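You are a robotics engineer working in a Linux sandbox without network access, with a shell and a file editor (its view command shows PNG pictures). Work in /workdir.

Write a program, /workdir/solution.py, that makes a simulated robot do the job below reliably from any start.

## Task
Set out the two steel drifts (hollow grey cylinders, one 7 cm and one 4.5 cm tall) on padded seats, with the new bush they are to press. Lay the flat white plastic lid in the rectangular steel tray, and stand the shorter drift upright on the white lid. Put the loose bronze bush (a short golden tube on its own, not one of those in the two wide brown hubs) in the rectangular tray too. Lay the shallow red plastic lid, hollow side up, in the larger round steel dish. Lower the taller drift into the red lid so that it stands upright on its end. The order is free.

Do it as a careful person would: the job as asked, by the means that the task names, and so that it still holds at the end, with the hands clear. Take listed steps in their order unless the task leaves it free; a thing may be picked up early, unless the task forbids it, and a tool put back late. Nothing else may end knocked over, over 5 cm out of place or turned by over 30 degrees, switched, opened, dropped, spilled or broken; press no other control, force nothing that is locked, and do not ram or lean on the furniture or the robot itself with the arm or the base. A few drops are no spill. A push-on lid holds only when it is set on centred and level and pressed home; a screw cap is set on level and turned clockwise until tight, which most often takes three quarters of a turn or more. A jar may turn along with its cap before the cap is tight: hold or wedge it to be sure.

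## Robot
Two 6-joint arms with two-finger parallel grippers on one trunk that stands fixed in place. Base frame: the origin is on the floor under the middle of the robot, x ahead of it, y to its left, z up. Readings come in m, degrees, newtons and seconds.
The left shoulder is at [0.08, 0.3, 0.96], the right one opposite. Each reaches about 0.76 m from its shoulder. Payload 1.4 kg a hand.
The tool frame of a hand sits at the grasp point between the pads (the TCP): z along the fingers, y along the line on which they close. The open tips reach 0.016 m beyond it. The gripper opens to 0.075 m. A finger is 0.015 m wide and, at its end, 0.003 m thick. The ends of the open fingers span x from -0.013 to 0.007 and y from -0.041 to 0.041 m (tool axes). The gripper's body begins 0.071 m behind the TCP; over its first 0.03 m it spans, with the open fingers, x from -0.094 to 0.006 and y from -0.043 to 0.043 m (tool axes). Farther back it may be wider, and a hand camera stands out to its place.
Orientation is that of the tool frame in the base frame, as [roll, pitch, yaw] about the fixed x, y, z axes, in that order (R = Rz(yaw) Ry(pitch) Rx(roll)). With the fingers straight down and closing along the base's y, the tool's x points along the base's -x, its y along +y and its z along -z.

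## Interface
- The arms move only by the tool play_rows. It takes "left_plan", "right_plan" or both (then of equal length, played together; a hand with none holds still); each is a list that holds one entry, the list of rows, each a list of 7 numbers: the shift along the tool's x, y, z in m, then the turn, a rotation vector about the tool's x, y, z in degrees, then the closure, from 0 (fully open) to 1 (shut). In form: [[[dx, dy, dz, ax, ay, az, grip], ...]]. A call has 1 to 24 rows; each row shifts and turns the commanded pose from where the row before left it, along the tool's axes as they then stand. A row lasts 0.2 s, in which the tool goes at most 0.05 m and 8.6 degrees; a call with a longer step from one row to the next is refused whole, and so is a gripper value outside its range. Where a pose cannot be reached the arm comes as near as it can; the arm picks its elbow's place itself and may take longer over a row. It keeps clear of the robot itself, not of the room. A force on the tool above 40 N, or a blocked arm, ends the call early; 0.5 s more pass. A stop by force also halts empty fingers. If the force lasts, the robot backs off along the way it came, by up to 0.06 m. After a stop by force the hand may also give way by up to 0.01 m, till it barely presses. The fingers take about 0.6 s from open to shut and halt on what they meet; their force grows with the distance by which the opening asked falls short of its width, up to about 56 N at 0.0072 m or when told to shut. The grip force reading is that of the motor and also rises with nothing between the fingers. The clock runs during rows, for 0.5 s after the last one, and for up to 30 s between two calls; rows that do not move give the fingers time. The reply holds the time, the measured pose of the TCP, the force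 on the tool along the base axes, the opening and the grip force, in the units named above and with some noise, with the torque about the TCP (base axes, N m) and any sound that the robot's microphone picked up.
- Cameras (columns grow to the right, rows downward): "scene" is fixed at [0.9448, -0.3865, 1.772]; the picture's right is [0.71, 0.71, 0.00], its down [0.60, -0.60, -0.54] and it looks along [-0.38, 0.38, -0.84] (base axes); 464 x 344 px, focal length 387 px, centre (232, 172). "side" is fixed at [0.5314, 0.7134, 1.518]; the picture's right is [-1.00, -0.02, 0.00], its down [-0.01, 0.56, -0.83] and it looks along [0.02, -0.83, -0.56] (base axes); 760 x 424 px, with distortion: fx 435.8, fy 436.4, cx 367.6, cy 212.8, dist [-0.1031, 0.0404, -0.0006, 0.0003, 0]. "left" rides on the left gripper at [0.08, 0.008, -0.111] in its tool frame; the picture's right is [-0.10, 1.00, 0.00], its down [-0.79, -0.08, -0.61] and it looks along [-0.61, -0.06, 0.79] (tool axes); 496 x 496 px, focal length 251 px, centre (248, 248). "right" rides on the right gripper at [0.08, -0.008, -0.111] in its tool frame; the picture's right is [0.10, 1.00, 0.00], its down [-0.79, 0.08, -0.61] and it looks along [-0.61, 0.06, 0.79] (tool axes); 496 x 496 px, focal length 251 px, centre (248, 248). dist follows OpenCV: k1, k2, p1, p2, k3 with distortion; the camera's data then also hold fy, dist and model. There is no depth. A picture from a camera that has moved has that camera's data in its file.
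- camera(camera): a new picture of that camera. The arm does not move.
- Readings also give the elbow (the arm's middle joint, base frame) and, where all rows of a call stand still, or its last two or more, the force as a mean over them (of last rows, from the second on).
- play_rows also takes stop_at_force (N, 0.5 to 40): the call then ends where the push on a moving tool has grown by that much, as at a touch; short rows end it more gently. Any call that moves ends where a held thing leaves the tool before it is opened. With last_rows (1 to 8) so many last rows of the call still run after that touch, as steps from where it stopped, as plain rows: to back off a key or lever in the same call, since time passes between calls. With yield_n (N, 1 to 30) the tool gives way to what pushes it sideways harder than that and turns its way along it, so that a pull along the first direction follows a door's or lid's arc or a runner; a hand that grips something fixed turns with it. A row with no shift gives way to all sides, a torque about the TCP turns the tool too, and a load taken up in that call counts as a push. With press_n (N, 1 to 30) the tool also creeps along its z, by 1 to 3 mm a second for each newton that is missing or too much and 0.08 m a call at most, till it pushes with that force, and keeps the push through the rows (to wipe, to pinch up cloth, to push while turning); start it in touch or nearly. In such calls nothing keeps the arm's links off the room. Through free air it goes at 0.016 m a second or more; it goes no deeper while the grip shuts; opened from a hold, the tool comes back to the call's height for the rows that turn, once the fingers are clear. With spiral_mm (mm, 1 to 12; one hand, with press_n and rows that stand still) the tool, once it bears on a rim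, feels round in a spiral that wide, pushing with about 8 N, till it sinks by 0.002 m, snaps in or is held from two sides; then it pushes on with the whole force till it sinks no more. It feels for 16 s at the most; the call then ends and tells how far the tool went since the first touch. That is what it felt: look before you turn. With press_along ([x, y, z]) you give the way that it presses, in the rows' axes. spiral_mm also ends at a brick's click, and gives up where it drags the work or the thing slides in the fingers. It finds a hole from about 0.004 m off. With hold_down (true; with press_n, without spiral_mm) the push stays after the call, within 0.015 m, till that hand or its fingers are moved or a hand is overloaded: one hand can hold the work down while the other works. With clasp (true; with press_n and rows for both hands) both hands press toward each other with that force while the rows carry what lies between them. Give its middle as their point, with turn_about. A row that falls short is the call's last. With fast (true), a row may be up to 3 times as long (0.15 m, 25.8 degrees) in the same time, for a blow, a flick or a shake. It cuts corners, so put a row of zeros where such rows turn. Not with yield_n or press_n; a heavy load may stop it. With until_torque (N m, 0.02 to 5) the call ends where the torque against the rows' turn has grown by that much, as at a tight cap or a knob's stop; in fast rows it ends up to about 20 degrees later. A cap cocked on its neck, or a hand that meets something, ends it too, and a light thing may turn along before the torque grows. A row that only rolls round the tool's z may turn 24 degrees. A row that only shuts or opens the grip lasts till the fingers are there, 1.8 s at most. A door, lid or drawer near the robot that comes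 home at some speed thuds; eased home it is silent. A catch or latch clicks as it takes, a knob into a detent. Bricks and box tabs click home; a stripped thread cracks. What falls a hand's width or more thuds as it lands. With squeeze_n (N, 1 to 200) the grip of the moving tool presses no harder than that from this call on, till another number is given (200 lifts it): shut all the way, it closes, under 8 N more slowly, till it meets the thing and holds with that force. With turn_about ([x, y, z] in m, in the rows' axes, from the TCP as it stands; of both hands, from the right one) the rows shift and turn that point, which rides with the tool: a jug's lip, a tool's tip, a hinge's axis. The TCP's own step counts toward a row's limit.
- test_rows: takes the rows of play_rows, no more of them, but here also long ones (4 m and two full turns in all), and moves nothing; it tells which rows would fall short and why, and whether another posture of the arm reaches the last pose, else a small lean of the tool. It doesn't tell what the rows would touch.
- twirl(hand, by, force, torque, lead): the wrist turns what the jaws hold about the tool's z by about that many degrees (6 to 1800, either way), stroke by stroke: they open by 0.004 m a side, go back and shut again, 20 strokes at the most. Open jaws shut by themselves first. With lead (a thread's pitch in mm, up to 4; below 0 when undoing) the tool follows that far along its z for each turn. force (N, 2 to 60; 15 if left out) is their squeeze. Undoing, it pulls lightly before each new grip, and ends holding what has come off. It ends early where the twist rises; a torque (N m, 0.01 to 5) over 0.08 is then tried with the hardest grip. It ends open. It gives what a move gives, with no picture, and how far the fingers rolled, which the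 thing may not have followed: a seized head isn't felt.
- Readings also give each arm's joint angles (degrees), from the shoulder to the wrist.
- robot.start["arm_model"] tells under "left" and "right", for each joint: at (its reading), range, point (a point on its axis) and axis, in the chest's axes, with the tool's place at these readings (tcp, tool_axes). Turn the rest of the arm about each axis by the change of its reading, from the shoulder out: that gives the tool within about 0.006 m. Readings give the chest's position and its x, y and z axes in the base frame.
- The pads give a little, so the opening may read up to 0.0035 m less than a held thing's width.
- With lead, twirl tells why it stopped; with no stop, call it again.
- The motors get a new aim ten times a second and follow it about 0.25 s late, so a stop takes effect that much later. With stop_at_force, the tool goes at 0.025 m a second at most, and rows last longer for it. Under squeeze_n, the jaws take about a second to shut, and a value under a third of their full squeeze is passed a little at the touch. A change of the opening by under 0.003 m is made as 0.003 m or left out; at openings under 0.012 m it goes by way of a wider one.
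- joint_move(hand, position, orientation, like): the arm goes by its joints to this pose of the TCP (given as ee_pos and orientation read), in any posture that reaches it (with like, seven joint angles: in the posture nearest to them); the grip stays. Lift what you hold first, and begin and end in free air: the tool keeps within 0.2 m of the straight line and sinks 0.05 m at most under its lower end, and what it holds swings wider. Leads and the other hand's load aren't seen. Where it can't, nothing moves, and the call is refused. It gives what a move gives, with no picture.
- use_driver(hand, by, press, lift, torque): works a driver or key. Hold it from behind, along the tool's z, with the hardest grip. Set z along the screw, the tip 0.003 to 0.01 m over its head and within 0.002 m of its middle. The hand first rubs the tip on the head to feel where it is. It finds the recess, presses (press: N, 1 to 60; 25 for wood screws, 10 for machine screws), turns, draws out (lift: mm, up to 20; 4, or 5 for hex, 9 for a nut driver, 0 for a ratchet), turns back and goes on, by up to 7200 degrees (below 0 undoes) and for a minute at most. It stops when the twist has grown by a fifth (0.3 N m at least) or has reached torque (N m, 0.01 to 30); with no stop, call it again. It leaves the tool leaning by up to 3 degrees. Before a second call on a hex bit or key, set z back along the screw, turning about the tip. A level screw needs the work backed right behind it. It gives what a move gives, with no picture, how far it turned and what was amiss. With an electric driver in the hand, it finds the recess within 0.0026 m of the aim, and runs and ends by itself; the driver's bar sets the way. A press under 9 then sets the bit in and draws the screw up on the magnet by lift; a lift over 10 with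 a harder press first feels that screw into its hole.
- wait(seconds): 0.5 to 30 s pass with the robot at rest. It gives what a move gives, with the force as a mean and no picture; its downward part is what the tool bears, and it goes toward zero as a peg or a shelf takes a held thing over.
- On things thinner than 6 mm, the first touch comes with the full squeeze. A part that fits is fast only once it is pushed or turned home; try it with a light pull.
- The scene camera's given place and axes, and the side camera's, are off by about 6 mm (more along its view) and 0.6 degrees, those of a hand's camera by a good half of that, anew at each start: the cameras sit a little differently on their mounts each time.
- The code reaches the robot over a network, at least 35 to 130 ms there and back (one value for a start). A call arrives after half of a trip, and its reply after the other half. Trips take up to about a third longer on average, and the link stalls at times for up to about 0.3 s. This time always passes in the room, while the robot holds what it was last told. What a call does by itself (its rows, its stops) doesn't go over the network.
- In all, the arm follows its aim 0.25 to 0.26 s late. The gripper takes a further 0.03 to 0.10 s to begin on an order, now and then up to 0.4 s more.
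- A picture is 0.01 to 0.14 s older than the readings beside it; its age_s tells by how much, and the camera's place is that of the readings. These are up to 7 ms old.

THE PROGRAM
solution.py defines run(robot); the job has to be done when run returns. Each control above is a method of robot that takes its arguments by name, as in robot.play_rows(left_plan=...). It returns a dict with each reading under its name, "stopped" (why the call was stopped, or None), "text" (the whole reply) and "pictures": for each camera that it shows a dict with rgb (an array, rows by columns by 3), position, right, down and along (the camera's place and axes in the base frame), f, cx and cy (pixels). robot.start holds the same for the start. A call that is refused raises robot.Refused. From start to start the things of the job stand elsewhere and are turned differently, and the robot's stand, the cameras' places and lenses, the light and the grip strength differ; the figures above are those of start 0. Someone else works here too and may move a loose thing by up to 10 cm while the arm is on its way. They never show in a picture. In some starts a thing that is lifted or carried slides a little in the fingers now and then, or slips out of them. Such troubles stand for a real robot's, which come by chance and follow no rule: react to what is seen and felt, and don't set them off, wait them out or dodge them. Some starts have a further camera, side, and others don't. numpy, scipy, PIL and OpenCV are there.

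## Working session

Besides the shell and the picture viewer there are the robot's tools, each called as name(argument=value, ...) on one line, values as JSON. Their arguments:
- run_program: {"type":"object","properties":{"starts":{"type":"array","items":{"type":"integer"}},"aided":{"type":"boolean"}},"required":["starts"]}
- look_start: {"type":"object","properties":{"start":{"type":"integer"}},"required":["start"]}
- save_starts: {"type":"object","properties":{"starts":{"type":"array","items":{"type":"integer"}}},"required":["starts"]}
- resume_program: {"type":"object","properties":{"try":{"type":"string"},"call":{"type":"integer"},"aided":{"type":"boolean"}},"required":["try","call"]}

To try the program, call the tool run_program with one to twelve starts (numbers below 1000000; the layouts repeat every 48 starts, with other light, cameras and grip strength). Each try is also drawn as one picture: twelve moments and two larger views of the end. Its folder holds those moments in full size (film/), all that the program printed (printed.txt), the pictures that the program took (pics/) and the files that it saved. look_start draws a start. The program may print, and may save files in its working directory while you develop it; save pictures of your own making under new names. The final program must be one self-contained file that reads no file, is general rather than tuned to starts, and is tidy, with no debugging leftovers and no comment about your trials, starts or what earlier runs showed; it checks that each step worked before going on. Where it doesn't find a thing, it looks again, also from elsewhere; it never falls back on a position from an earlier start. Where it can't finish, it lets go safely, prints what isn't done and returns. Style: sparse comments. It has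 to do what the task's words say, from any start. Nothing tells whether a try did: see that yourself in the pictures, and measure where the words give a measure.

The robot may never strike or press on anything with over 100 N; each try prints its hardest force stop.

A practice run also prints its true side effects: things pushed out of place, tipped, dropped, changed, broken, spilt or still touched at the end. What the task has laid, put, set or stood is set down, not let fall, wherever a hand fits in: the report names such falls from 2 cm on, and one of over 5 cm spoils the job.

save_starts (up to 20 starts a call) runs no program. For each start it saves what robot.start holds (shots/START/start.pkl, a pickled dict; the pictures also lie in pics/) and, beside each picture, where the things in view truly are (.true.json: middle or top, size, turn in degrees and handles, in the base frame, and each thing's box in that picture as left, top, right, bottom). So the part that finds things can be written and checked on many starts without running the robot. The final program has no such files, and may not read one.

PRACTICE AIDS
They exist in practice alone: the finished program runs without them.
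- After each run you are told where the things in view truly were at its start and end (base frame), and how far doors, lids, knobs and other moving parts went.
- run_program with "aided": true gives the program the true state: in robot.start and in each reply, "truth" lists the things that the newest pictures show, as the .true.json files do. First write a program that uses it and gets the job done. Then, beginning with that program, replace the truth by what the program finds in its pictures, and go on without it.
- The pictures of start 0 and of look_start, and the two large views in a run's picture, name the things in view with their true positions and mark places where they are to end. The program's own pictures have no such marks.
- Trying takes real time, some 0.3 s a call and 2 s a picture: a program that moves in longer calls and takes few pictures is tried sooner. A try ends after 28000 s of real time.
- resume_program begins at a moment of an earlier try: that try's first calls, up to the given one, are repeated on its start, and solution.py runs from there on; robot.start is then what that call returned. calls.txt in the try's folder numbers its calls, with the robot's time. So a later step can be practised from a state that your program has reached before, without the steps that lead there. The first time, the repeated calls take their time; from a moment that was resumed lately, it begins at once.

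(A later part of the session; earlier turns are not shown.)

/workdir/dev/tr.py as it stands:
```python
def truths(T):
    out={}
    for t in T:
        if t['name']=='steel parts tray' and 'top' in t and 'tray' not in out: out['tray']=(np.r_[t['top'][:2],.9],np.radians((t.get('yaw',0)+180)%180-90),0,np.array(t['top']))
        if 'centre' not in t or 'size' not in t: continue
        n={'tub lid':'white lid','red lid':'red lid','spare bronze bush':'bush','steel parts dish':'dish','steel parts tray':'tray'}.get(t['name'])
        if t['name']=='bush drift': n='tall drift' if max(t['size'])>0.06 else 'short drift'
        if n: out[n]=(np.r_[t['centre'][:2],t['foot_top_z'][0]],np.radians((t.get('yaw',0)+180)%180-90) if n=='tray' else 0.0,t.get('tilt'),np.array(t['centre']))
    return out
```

View /workdir/dev/m.png

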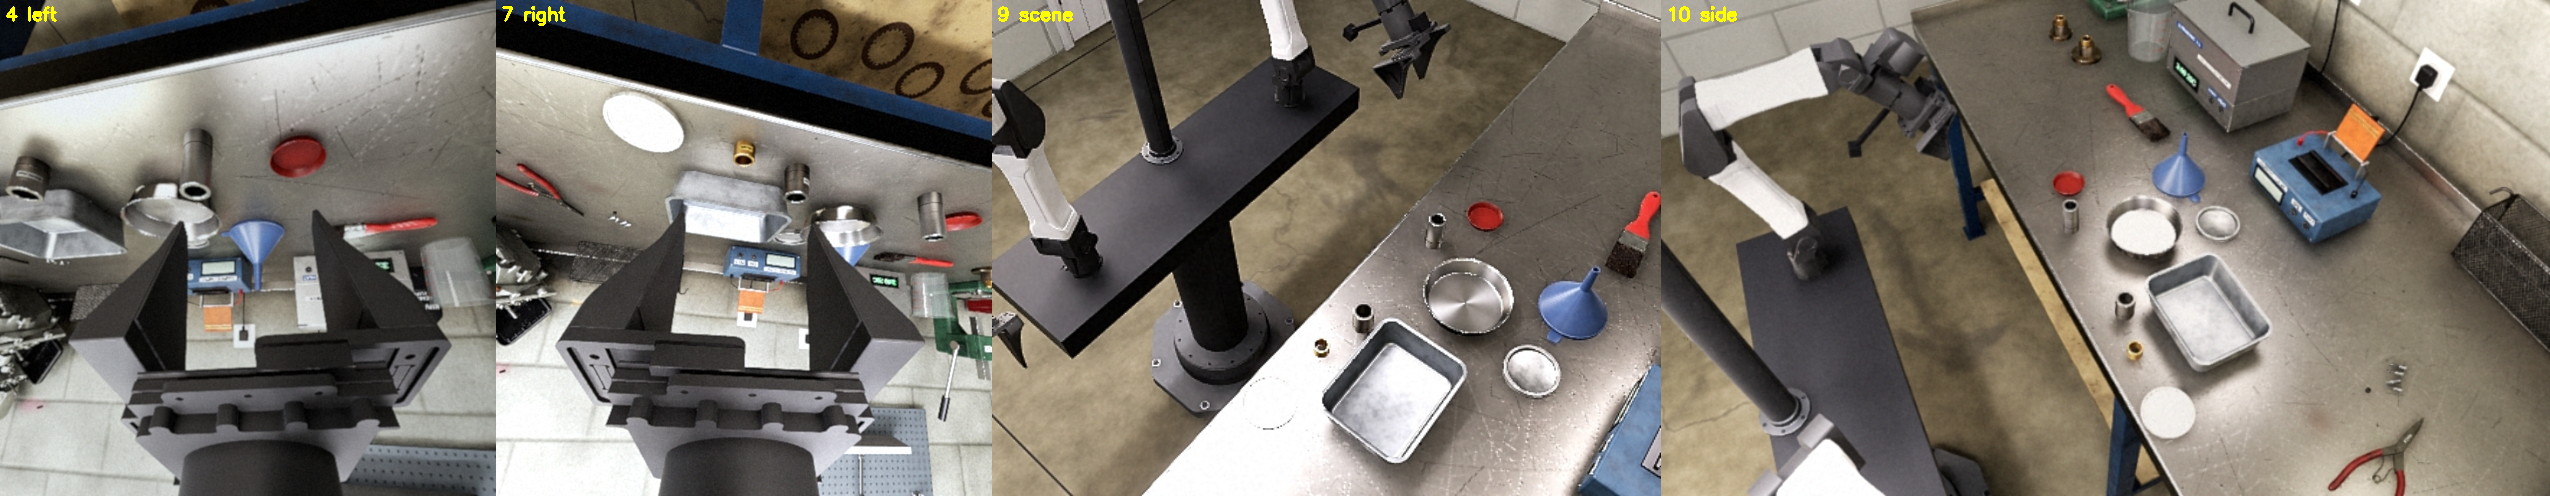

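```bash
cd /workdir; ls; wc -l src/*; cat dev/tidy.sh dev/mk.sh
```

```text
dev
pics
runs
shots
solution.py
src
start0
  117 src/a_base.py
   82 src/b_view.py
  183 src/c_shapes.py
  309 src/d_world.py
   92 src/e_arm.py
  117 src/f_room.py
  416 src/g_plan.py
  194 src/h_find.py
  120 src/i_watch.py
  165 src/j_moves.py
  233 src/k_job.py
 2028 total
#!/bin/bash
cd /workdir
python3 - <<'PY'
import glob,re
s=''
for f in sorted(glob.glob('src/[a-k]_*.py')): s+=open(f).read().strip('\n')+'\n\n\n'
s=re.sub(r'    def note\(self, \*a\):\n        pass\n\n','',s)
s=''.join(l for l in s.splitlines(True) if 'self.note(' not in l and 'world.finds' not in l)
s='"""Sets out two drifts on their padded seats, with the bush that they are to press."""\n'+s.rstrip('\n')+'\n'
open('solution.py','w').write(s); compile(s,'s','exec'); print(len(s.splitlines()),'lines')
PY
#!/bin/bash
cd /workdir
cat src/[a-k]_*.py dev/tr.py dev/xl.py "$@" > solution.py
```

```bash
cd /workdir; cat src/a_base.py src/b_view.py src/c_shapes.py
```

```text
from collections import Counter, namedtuple
from contextlib import contextmanager
from copy import copy
from functools import lru_cache
from itertools import chain, product

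import cv2
import numpy as np
from scipy.linalg import block_diag
from scipy.ndimage import maximum_filter
from scipy.spatial.transform import Rotation

BENCH = 0.9
UP = np.array([0.0, 0.0, 1.0])
LEVEL = np.eye(3)
SIGN = {"left": 1, "right": -1}
CONTAINERS = ("tray", "dish")
SEATS = {"white lid": "tray", "bush": "tray", "short drift": "white lid", "red lid": "dish", "tall drift": "red lid"}

# Arm: upper arm, forearm, wrist link, hand length, TCP offset from the roll axis.
L1, L2, L3, L4, OFFSET = 0.264, 0.2522, 0.0738, 0.1668, 0.0435
ELBOW_ZERO = 13.7
JOINT_RANGE = np.array([[-148, -88, 2, -88, -88, -118], [148, 118, 175, 88, 88, 118]])
MAX_GAP = 0.075


def rot(vector):
    return Rotation.from_rotvec(vector).as_matrix()


def rotvec(matrix):
    return Rotation.from_matrix(matrix).as_rotvec()


def unit(v):
    return v / (np.linalg.norm(v, axis=-1, keepdims=True) + 1e-12)


def dot(a, b):
    return (a * b).sum(-1)


def first(items):
    return items[0]


def heading(azimuth):
    return np.stack([np.cos(np.radians(azimuth)), np.sin(np.radians(azimuth)), np.zeros(np.shape(azimuth))], -1)


def attitude(azimuth, tilt, roll=0.0):
    """Tool axes for fingers that lean `tilt` degrees from straight down toward `azimuth`."""
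    azimuth, tilt, roll = (np.radians(angle)[..., None] for angle in (azimuth, tilt, roll))
    return rot(UP * azimuth) @ rot([0, -1, 0] * tilt) @ np.diag([-1.0, 1.0, -1.0]) @ rot(UP * roll)


def tipped(azimuth, tilt):
    """Axes of a thing whose own axis leans `tilt` degrees from upright toward `azimuth`."""
    return rot(UP * np.radians(azimuth)) @ rot([0, np.radians(tilt), 0])


def tilt_of(R):
    return np.degrees(np.arccos(np.clip(-R[..., 2, 2], -1, 1)))


def arm_base(side):
    return np.array([0.06, 0.3 * SIGN[side], 0.96])


def bearing(side, point):
    way = point - arm_base(side)
    return np.degrees(np.arctan2(way[..., 1], way[..., 0]))


def posture(side, p, R):
    """Joint angles (degrees), stretch left in the arm (m), and the joints' points and axes."""
    x, y, z = np.moveaxis(R, -1, 0)
    wrist = p - L4 * z - OFFSET * x
    yaw = bearing(side, wrist)
    out, across = heading(yaw), heading(yaw + 90)

    def in_plane(angle):
        return np.sin(angle)[..., None] * out + np.cos(angle)[..., None] * UP

    pitch = np.arctan2(dot(z, out), -z[..., 2])
    swing = np.arcsin(np.clip(dot(z, across), -1, 1))
    shoulder, hinge = arm_base(side) + 0.02 * out, wrist - L3 * in_plane(np.pi - pitch)
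    r, h = dot(hinge - shoulder, out), (hinge - shoulder)[..., 2]
    bend = np.arccos(np.clip((r * r + h * h - L1 * L1 - L2 * L2) / (2 * L1 * L2), -1, 1))
    lean = np.arctan2(r, h) - np.arctan2(L2 * np.sin(bend), L1 + L2 * np.cos(bend))
    normal = in_plane(np.pi / 2 - pitch)
    roll = np.arctan2(dot(y, normal), -dot(x, normal))
    angles = np.degrees(np.stack([np.radians(yaw), lean, bend, np.pi - pitch - lean - bend, swing, roll], -1))
    points = np.stack([arm_base(side) + 0 * out, shoulder, shoulder + L1 * in_plane(lean), hinge, wrist, wrist], -2)
    axes = np.stack([UP + 0 * out, across, across, across, normal, z], -2)
    return angles + [0, 0, ELBOW_ZERO, -ELBOW_ZERO, 0, 0], L1 + L2 - np.hypot(r, h), points, axes


def eased(side, p, R):
    """The poses with the fingers turned up as far as it takes to keep the elbow bent and the wrist off its stop."""
    for _ in range(4):
        angles, slack, _, axes = posture(side, p, R)
        turn = np.maximum((0.005 - slack) / 0.17, np.radians(angles[..., 3] - 83) / 1.5)
        R = rot(-axes[..., 1, :] * np.clip(turn, 0, 0.08)[..., None]) @ R
    return p, R


def swung(side, a, b, step):
    """Poses from a to b, on a straight line for the tool's place and for the wrist's joints."""
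    start, end = posture(side, *a)[0], posture(side, *b)[0]
    count = int(max(np.linalg.norm(b[0] - a[0]) / step, np.linalg.norm((end - start)[4:]) / 5, abs(end - start)[0] / 5))
    share = np.linspace(0, 1, count + 2)[:, None]
    angles = start + share * (end - start)
    R = attitude(angles[:, 0], 180 - angles[:, 1:4].sum(1)) @ rot(np.radians(angles[:, 4:5]) * [-1, 0, 0])
    return a[0] + share * (b[0] - a[0]), R @ rot(np.radians(angles[:, 5:]) * UP)


class View:
    """One picture, with its camera model and edge maps."""

    def __init__(self, name, picture):
        self.name, self.rgb = name, picture["rgb"]
        self.size = np.array(self.rgb.shape[1::-1])
        self.focal = np.array([picture["f"], picture.get("fy", picture["f"])])
        self.centre = np.array([picture["cx"], picture["cy"]]) - 0.5
        self.dist = picture.get("dist")
        axes = np.column_stack([picture["right"], picture["down"], picture["along"]])
        self.told = np.array(picture["position"], float), rot(rotvec(axes))
        self.pose, self.aligned = self.told, False
        self.hidden = np.zeros(self.rgb.shape[:2], np.uint8)
        self.log = np.log(self.rgb.astype(np.float32) + 25)
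        self.smooth = cv2.GaussianBlur(self.log, (0, 0), 1.0)
        self.tensors = {}

    def project(self, points):
        local = (points - self.pose[0]) @ self.pose[1]
        xy = local[..., :2] / np.maximum(local[..., 2:], 1e-3)
        if self.dist is not None:
            r2 = np.minimum((xy ** 2).sum(-1, keepdims=True), 2.0)
            xy = xy * (1 + r2 * (self.dist[0] + r2 * (self.dist[1] + r2 * self.dist[4])))
        return xy * self.focal + self.centre

    def outline(self, points, tangents):
        """Pixels and image normals of points on space curves."""
        pixels = self.project(points)
        along = unit(self.project(points + 1e-4 * tangents) - pixels)
        return pixels, np.stack([along[..., 1], -along[..., 0]], -1)

    def motion(self, points):
        """Pixel shift per metre that each point moves (n x 2 x 3)."""
        pixels = self.project(points)
        return np.stack([self.project(points + 1e-4 * e) - pixels for e in np.eye(3)], -1) * 1e4

    def read(self, image, pixels):
        flat = np.clip(pixels, -9, 9999).astype(np.float32).reshape(-1, 2)
        grid = np.pad(flat, ((0, -len(flat) % 512 + 512), (0, 0))).reshape(-1, 512, 2)
        values = cv2.remap(image, grid, None, cv2.INTER_LINEAR).reshape(-1, *image.shape[2:])
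        return values[:len(flat)].reshape(pixels.shape[:-1] + image.shape[2:])

    def shows(self, pixels):
        inside = ((pixels > 2) & (pixels < self.size - 3)).all(-1)
        return inside & (self.read(self.hidden, pixels) == 0)

    def tensor(self, blur):
        """Colour gradient as (strength squared, and its cos and sin parts at twice its angle)."""
        if blur not in self.tensors:
            smooth = cv2.GaussianBlur(self.log, (0, 0), blur)
            gx, gy = (cv2.Scharr(smooth, -1, *d) * (blur / 32) for d in ((1, 0), (0, 1)))
            xx, yy, xy = (gx * gx).mean(2), (gy * gy).mean(2), (gx * gy).mean(2)
            self.tensors[blur] = np.dstack([xx + yy, xx - yy, 2 * xy])
        return self.tensors[blur]

    def gradient(self, pixels, normals, blur):
        """Squared gradient in all, and its surplus along the normals over that across them."""
        t = self.read(self.tensor(blur), pixels)
        nx, ny = normals[..., 0], normals[..., 1]
        return t[..., 0], t[..., 1] * (nx * nx - ny * ny) + t[..., 2] * 2 * nx * ny

    def agreement(self, pixels, normals, blur, faint=0.02):
        """Near 1 where an edge runs as foreseen, 0 on average elsewhere."""
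        total, aligned = self.gradient(pixels, normals, blur)
        cosine = aligned / (total + 1e-9)
        return total / (total + faint ** 2) * (np.exp(3 * (cosine - 1)) - 0.243) / 0.757

    def snap(self, pixels, normals, blur, span):
        """Distance along each normal to the likeliest edge, and that edge's weight."""
        steps = np.linspace(-span, span, 21)
        line = pixels[:, None] + steps[:, None] * normals[:, None]
        total, aligned = self.gradient(line, normals[:, None], blur)
        strength = np.sqrt(np.maximum(aligned, 0)) * np.maximum(aligned, 0) / (total + 1e-9)
        mid = strength[:, 1:-1]
        peaks = (mid >= strength[:, :-2]) & (mid > strength[:, 2:])
        merit = peaks * np.sqrt(mid) * np.exp(-(steps[1:-1] / span) ** 2)
        rows, best = np.arange(len(pixels)), merit.argmax(1) + 1
        a, b, c = (strength[rows, best + k] for k in (-1, 0, 1))
        fine = np.clip(0.5 * (a - c) / np.minimum(a - 2 * b + c, -1e-9), -0.5, 0.5)
        return steps[best] + fine * span / 10, (merit.max(1) > 0) * b * b / (b * b + 0.02 ** 2)


# Radius, height, and the rings (radius, height, part) that show as edges.
SHAPES = {
    "tray": (0.075, 0.056, [(0.075, 0.056, "back"), (0.075, 0.054, "near"), (0.070, 0.056, "mouth"),
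                            (0.063, 0.0, "foot")]),
    "dish": (0.074, 0.042, [(0.074, 0.042, "back"), (0.074, 0.041, "near"), (0.063, 0.0125, "floor"),
                            (0.063, 0.0107, "foot")]),
    "red lid": (0.034, 0.012, [(0.034, 0.0118, "back"), (0.033, 0.0115, "near"), (0.0275, 0.002, "floor"),
                               (0.030, 0.0, "foot")]),
    "white lid": (0.0445, 0.005, [(0.0445, 0.005, "back"), (0.040, 0.005, "far"), (0.0445, 0.0045, "near"),
                                  (0.0445, 0.0, "foot")]),
    "bush": (0.014, 0.02, [(0.014, 0.02, "back"), (0.011, 0.0195, "mouth"), (0.014, 0.0, "foot"),
                           (0.014, 0.02, "sides")]),
    "short drift": (0.018, 0.045, [(0.0178, 0.0443, "back"), (0.0175, 0.044, "near"), (0.0127, 0.0445, "mouth"),
                                   (0.018, 0.0126, "groove"), (0.0178, 0.0, "foot"), (0.018, 0.044, "sides")]),
    "tall drift": (0.016, 0.07, [(0.0155, 0.0697, "back"), (0.0155, 0.0693, "near"), (0.0113, 0.0697, "mouth"),
                                 (0.016, 0.0197, "groove"), (0.016, 0.0, "foot"), (0.016, 0.069, "sides")]),
}
UNDERSIDES = {name: [ring for ring in SHAPES[name][2] if ring[2] != "mouth"] for name in ("short drift", "tall drift")}
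UNDERSIDES["red lid"] = [(0.030, 0.012, "back"), (0.030, 0.012, "near"), (0.034, 0.0, "foot")]
LENGTHWISE = {"sides": ((-1, 1), 0.004), "streaks": ((-0.5, -0.17, 0.17, 0.5), 0.009)}
TRAY_EXTRA, TRAY_CORE = 0.02, 0.055

# Straight edges of a finger in the tool frame, y counted from the pad.
FINGER_EDGES = np.array([[[0.0059, 0.0, 0.0093], [0.0087, 0.0, -0.0477]],
                         [[-0.0153, 0.0, 0.0033], [-0.0382, 0.0, -0.0307]],
                         [[0.0058, 0.0042, 0.0103], [0.0058, 0.0078, -0.0097]],
                         [[0.0058, 0.0096, -0.0147], [0.0058, 0.0213, -0.0427]]])


def ring(name, radius, count):
    """Points and outward normals round a thing's footprint, in its own plane."""
    angles = (np.arange(count) + 0.5) * 2 * np.pi / count
    normals = np.column_stack([np.cos(angles), np.sin(angles), np.zeros(count)])
    if name != "tray":
        return radius * normals, normals
    core = np.array([TRAY_CORE, TRAY_CORE + TRAY_EXTRA, 0.0])
    nearest = np.clip(0.115 * normals / abs(normals).max(1, keepdims=True) * [0.7, 0.87, 0], -core, core)
    normals = unit(0.115 * normals / abs(normals).max(1, keepdims=True) * [0.7, 0.87, 0] - nearest)
    return nearest + (radius - TRAY_CORE) * normals, normals


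def beyond_rim(name, local):
    """How far points, given in a thing's own frame, lie outside its rim."""
    if name != "tray":
        return np.hypot(local[..., 0], local[..., 1]) - SHAPES[name][0]
    d = abs(local[..., :2]) - [TRAY_CORE, TRAY_CORE + TRAY_EXTRA]
    return np.linalg.norm(np.maximum(d, 0), axis=-1) + np.minimum(d.max(-1), 0) + TRAY_CORE - SHAPES[name][0]


def screened(name, points, eye):
    """Which points a thing hides from the eye, all in the thing's own frame."""
    radius, top, _ = SHAPES[name]
    ways = unit(eye - points)
    nearest, span = dot(-points, ways), 1.4 * radius + top
    faces = np.sort(([[0], [top]] - points[:, 2]) / (ways[:, 2] + 1e-9), 0)
    enter, leave = np.maximum(faces[0], np.maximum(nearest - span, 0)), np.minimum(faces[1], nearest + span)
    outside = beyond_rim(name, points + np.linspace(enter, leave, 24)[..., None] * ways)
    return (enter < leave) & (outside.min(0) < -0.001) & ((outside.max(0) > -0.001) | (faces[0] > 0.002))


def contour(name, eye, streaks=False):
    """Points and tangents of the edges seen from the eye, and which are on the outline, in the thing's own frame."""
    girth, top, rings = SHAPES[name]
    shift, mirror = np.zeros(3), np.ones(3)
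    if eye[2] < top / 2:
        shift[2], mirror[2] = top, -1
        rings = [(r, top - h if part == "groove" else h, part) for r, h, part in UNDERSIDES.get(name, rings)]
    eye = shift + mirror * eye
    points, tangents, outer = [], [], []
    steep = unit(eye - top * UP)[2] > 0.1
    for radius, height, part in rings + [(girth, top, "streaks")] * streaks:
        if part in LENGTHWISE:
            shares, pitch = LENGTHWISE[part]
            angles = np.arctan2(eye[1], eye[0]) + np.array(shares) * np.arccos(min(1, radius / np.hypot(*eye[:2])))
            p = np.array([[radius * np.cos(a), radius * np.sin(a), z] for a in angles for z in np.arange(0.003, height, pitch)])
            t, keep = np.tile(UP, (len(p), 1)), True
        else:
            p, normals = ring(name, radius, 8 * int(2 + radius * 100))
            p, t = p + height * UP, np.cross(UP, normals)
            near = dot(eye - p, normals) > 0
            keep = ~screened(name, p, eye) if part == "floor" else {
                "back": ~near & (eye[2] > height), "far": ~near & steep, "mouth": steep}.get(part, near)
        keep = keep & (abs(dot(unit(eye - p), t)) < 0.92)
        points.append(p[keep])
        tangents.append(t[keep])
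        outer += [part in ("back", "foot", "sides")] * keep.sum()
    return shift + mirror * np.vstack(points), np.vstack(tangents), np.array(outer, bool)


def middle(name, frame):
    return frame[0] + frame[1][..., 2] * SHAPES[name][1] / 2


# Weights for: edges as foreseen; inside redder, yellower, brighter than outside; contrast; lightness; being in view.
LOOKS = {
    "tray": (20, 0, 0, 0, 6, 0, -14),
    "dish": (18, 0, 0, 0, 10, 0, -14),
    "red lid": (15, 12, 0, 0, 0, 0, -12),
    "white lid": (12, 0, 11, 0, 10, 15, -16),
    "bush": (15, 0, 15, 0, 0, 0, -11),
    "short drift": (17, 0, 0, -4, 6, 0, -12),
    "tall drift": (22, 0, 0, 0, 0, 0, -5),
    "fallen drift": (22, 0, 0, 0, 0, 0, -4),
}


def streaked(name, axes):
    """A fallen drift mirrors what is round it, in streaks along its length."""
    return bool("drift" in name and abs(axes[2, 2]) < 0.9)


def looks(name, axes):
    return np.array(LOOKS["fallen drift" if streaked(name, axes) else name], float)


def traits(view, middles, points, tangents, outer, step):
    """What the picture shows along a thing's contour, summed for each place where it might be."""
    pixels, normals = view.outline(points, tangents)
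    scale = view.focal[0] / np.linalg.norm(np.median(middles, 0) - view.pose[0])
    seen = view.shows(pixels) & ((points - view.pose[0]) @ view.pose[1][:, 2] > 0.03)
    edges = view.agreement(pixels, normals, np.clip(round(1.2 * scale * step) / 2, 1, 3))
    pixels, normals = pixels[:, outer], normals[:, outer]
    inward = view.project(middles)[:, None] - pixels
    normals = normals * np.sign(dot(normals, inward))[..., None] * max(1.8, 0.004 * scale)
    inside, outside = view.read(view.smooth, pixels + normals), view.read(view.smooth, pixels - normals)
    red, green, blue = np.moveaxis(inside - outside, -1, 0)
    light = (red + green + blue) / 3
    colours = np.tanh([(red - green) / 0.25, (green - blue) / 0.2, light / 0.2, abs(light) / 0.15, inside.mean(-1) - 4.8])
    colours = (colours * seen[:, outer]).sum(-1) * len(outer) / max(1, outer.sum())
    return np.column_stack([(edges * seen).sum(1), *colours, seen.sum(1)])


def finger_contour(gap):
    share = np.linspace(0, 1, 14)[:, None, None]
    points = (FINGER_EDGES[:, 0] * (1 - share) + FINGER_EDGES[:, 1] * share).reshape(-1, 3) + [0, gap / 2, 0]
    tangents = np.tile(unit(FINGER_EDGES[:, 1] - FINGER_EDGES[:, 0]), (14, 1))
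    return np.vstack([points, points * [1, -1, 1]]), np.vstack([tangents, tangents * [1, -1, 1]])


def gripper_parts(gap):
    """Corner points of the two fingers and of the body, in the tool frame."""
    finger = np.array([[0.007, 0, 0.016], [0.007, 0.004, 0.016], [-0.013, 0, 0.016], [-0.013, 0.004, 0.016],
                       [0.007, 0.028, -0.05], [0.008, 0.028, -0.07], [0.008, 0, -0.07], [-0.06, 0, -0.06]])
    finger = finger + [0, gap / 2, 0]
    body = np.array([[x, y, z] for x in (0.008, -0.094) for y in (-0.06, 0.06) for z in (-0.062, -0.12)])
    return finger, finger * [1, -1, 1], body


def settle(measure, x, information, passes):
    """Fit parameters to edges. `measure(x, blur, span)` gives offsets, weights and their Jacobian."""
    mean = np.zeros_like(x)
    for blur, span in passes:
        offsets, weights, J = measure(x, blur, span)
        step = np.zeros_like(x)
        for _ in range(5):
            w = weights / (1 + ((offsets - J @ step) / (span / 3)) ** 2)
            total = J.T @ (J * w[:, None]) + information
            step = np.linalg.solve(total, J.T @ (w * offsets) - information @ (x - mean))
        x = x + step
    return x, total


def calibrate_mount(view, mount, gap):
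    """The hand camera's true place and axes in the tool frame, from the fingers in its picture."""
    points, tangents = finger_contour(gap)
    view.pose = mount
    pixels, normals = view.outline(points, tangents)
    shifts = np.mgrid[-9:10, -8:9, -9:10].reshape(3, -1).T * 0.001
    trial = pixels - np.einsum("nij,kj->kni", view.motion(points), shifts)
    merit = view.agreement(trial, normals, 1.5).sum(1) - 0.5 * (shifts ** 2).sum(1) / 0.003 ** 2

    def measure(x, blur, span):
        view.pose = mount[0] + x[:3], rot(x[3:]) @ mount[1]
        pixels, normals = view.outline(points, tangents)
        g = np.einsum("ni,nij->nj", normals, view.motion(points))
        offsets, weights = view.snap(pixels, normals, blur, span)
        return offsets, 2 * weights, -np.hstack([g, np.cross(points - view.pose[0], g)])

    prior = np.diag(np.repeat([0.003, 0.005], 3) ** -2.0)
    x, _ = settle(measure, np.r_[shifts[merit.argmax()], 0, 0, 0], prior, [(1.5, 4), (1, 3), (1, 2), (0.8, 1.5)])
    return mount[0] + x[:3], rot(x[3:]) @ mount[1]
```

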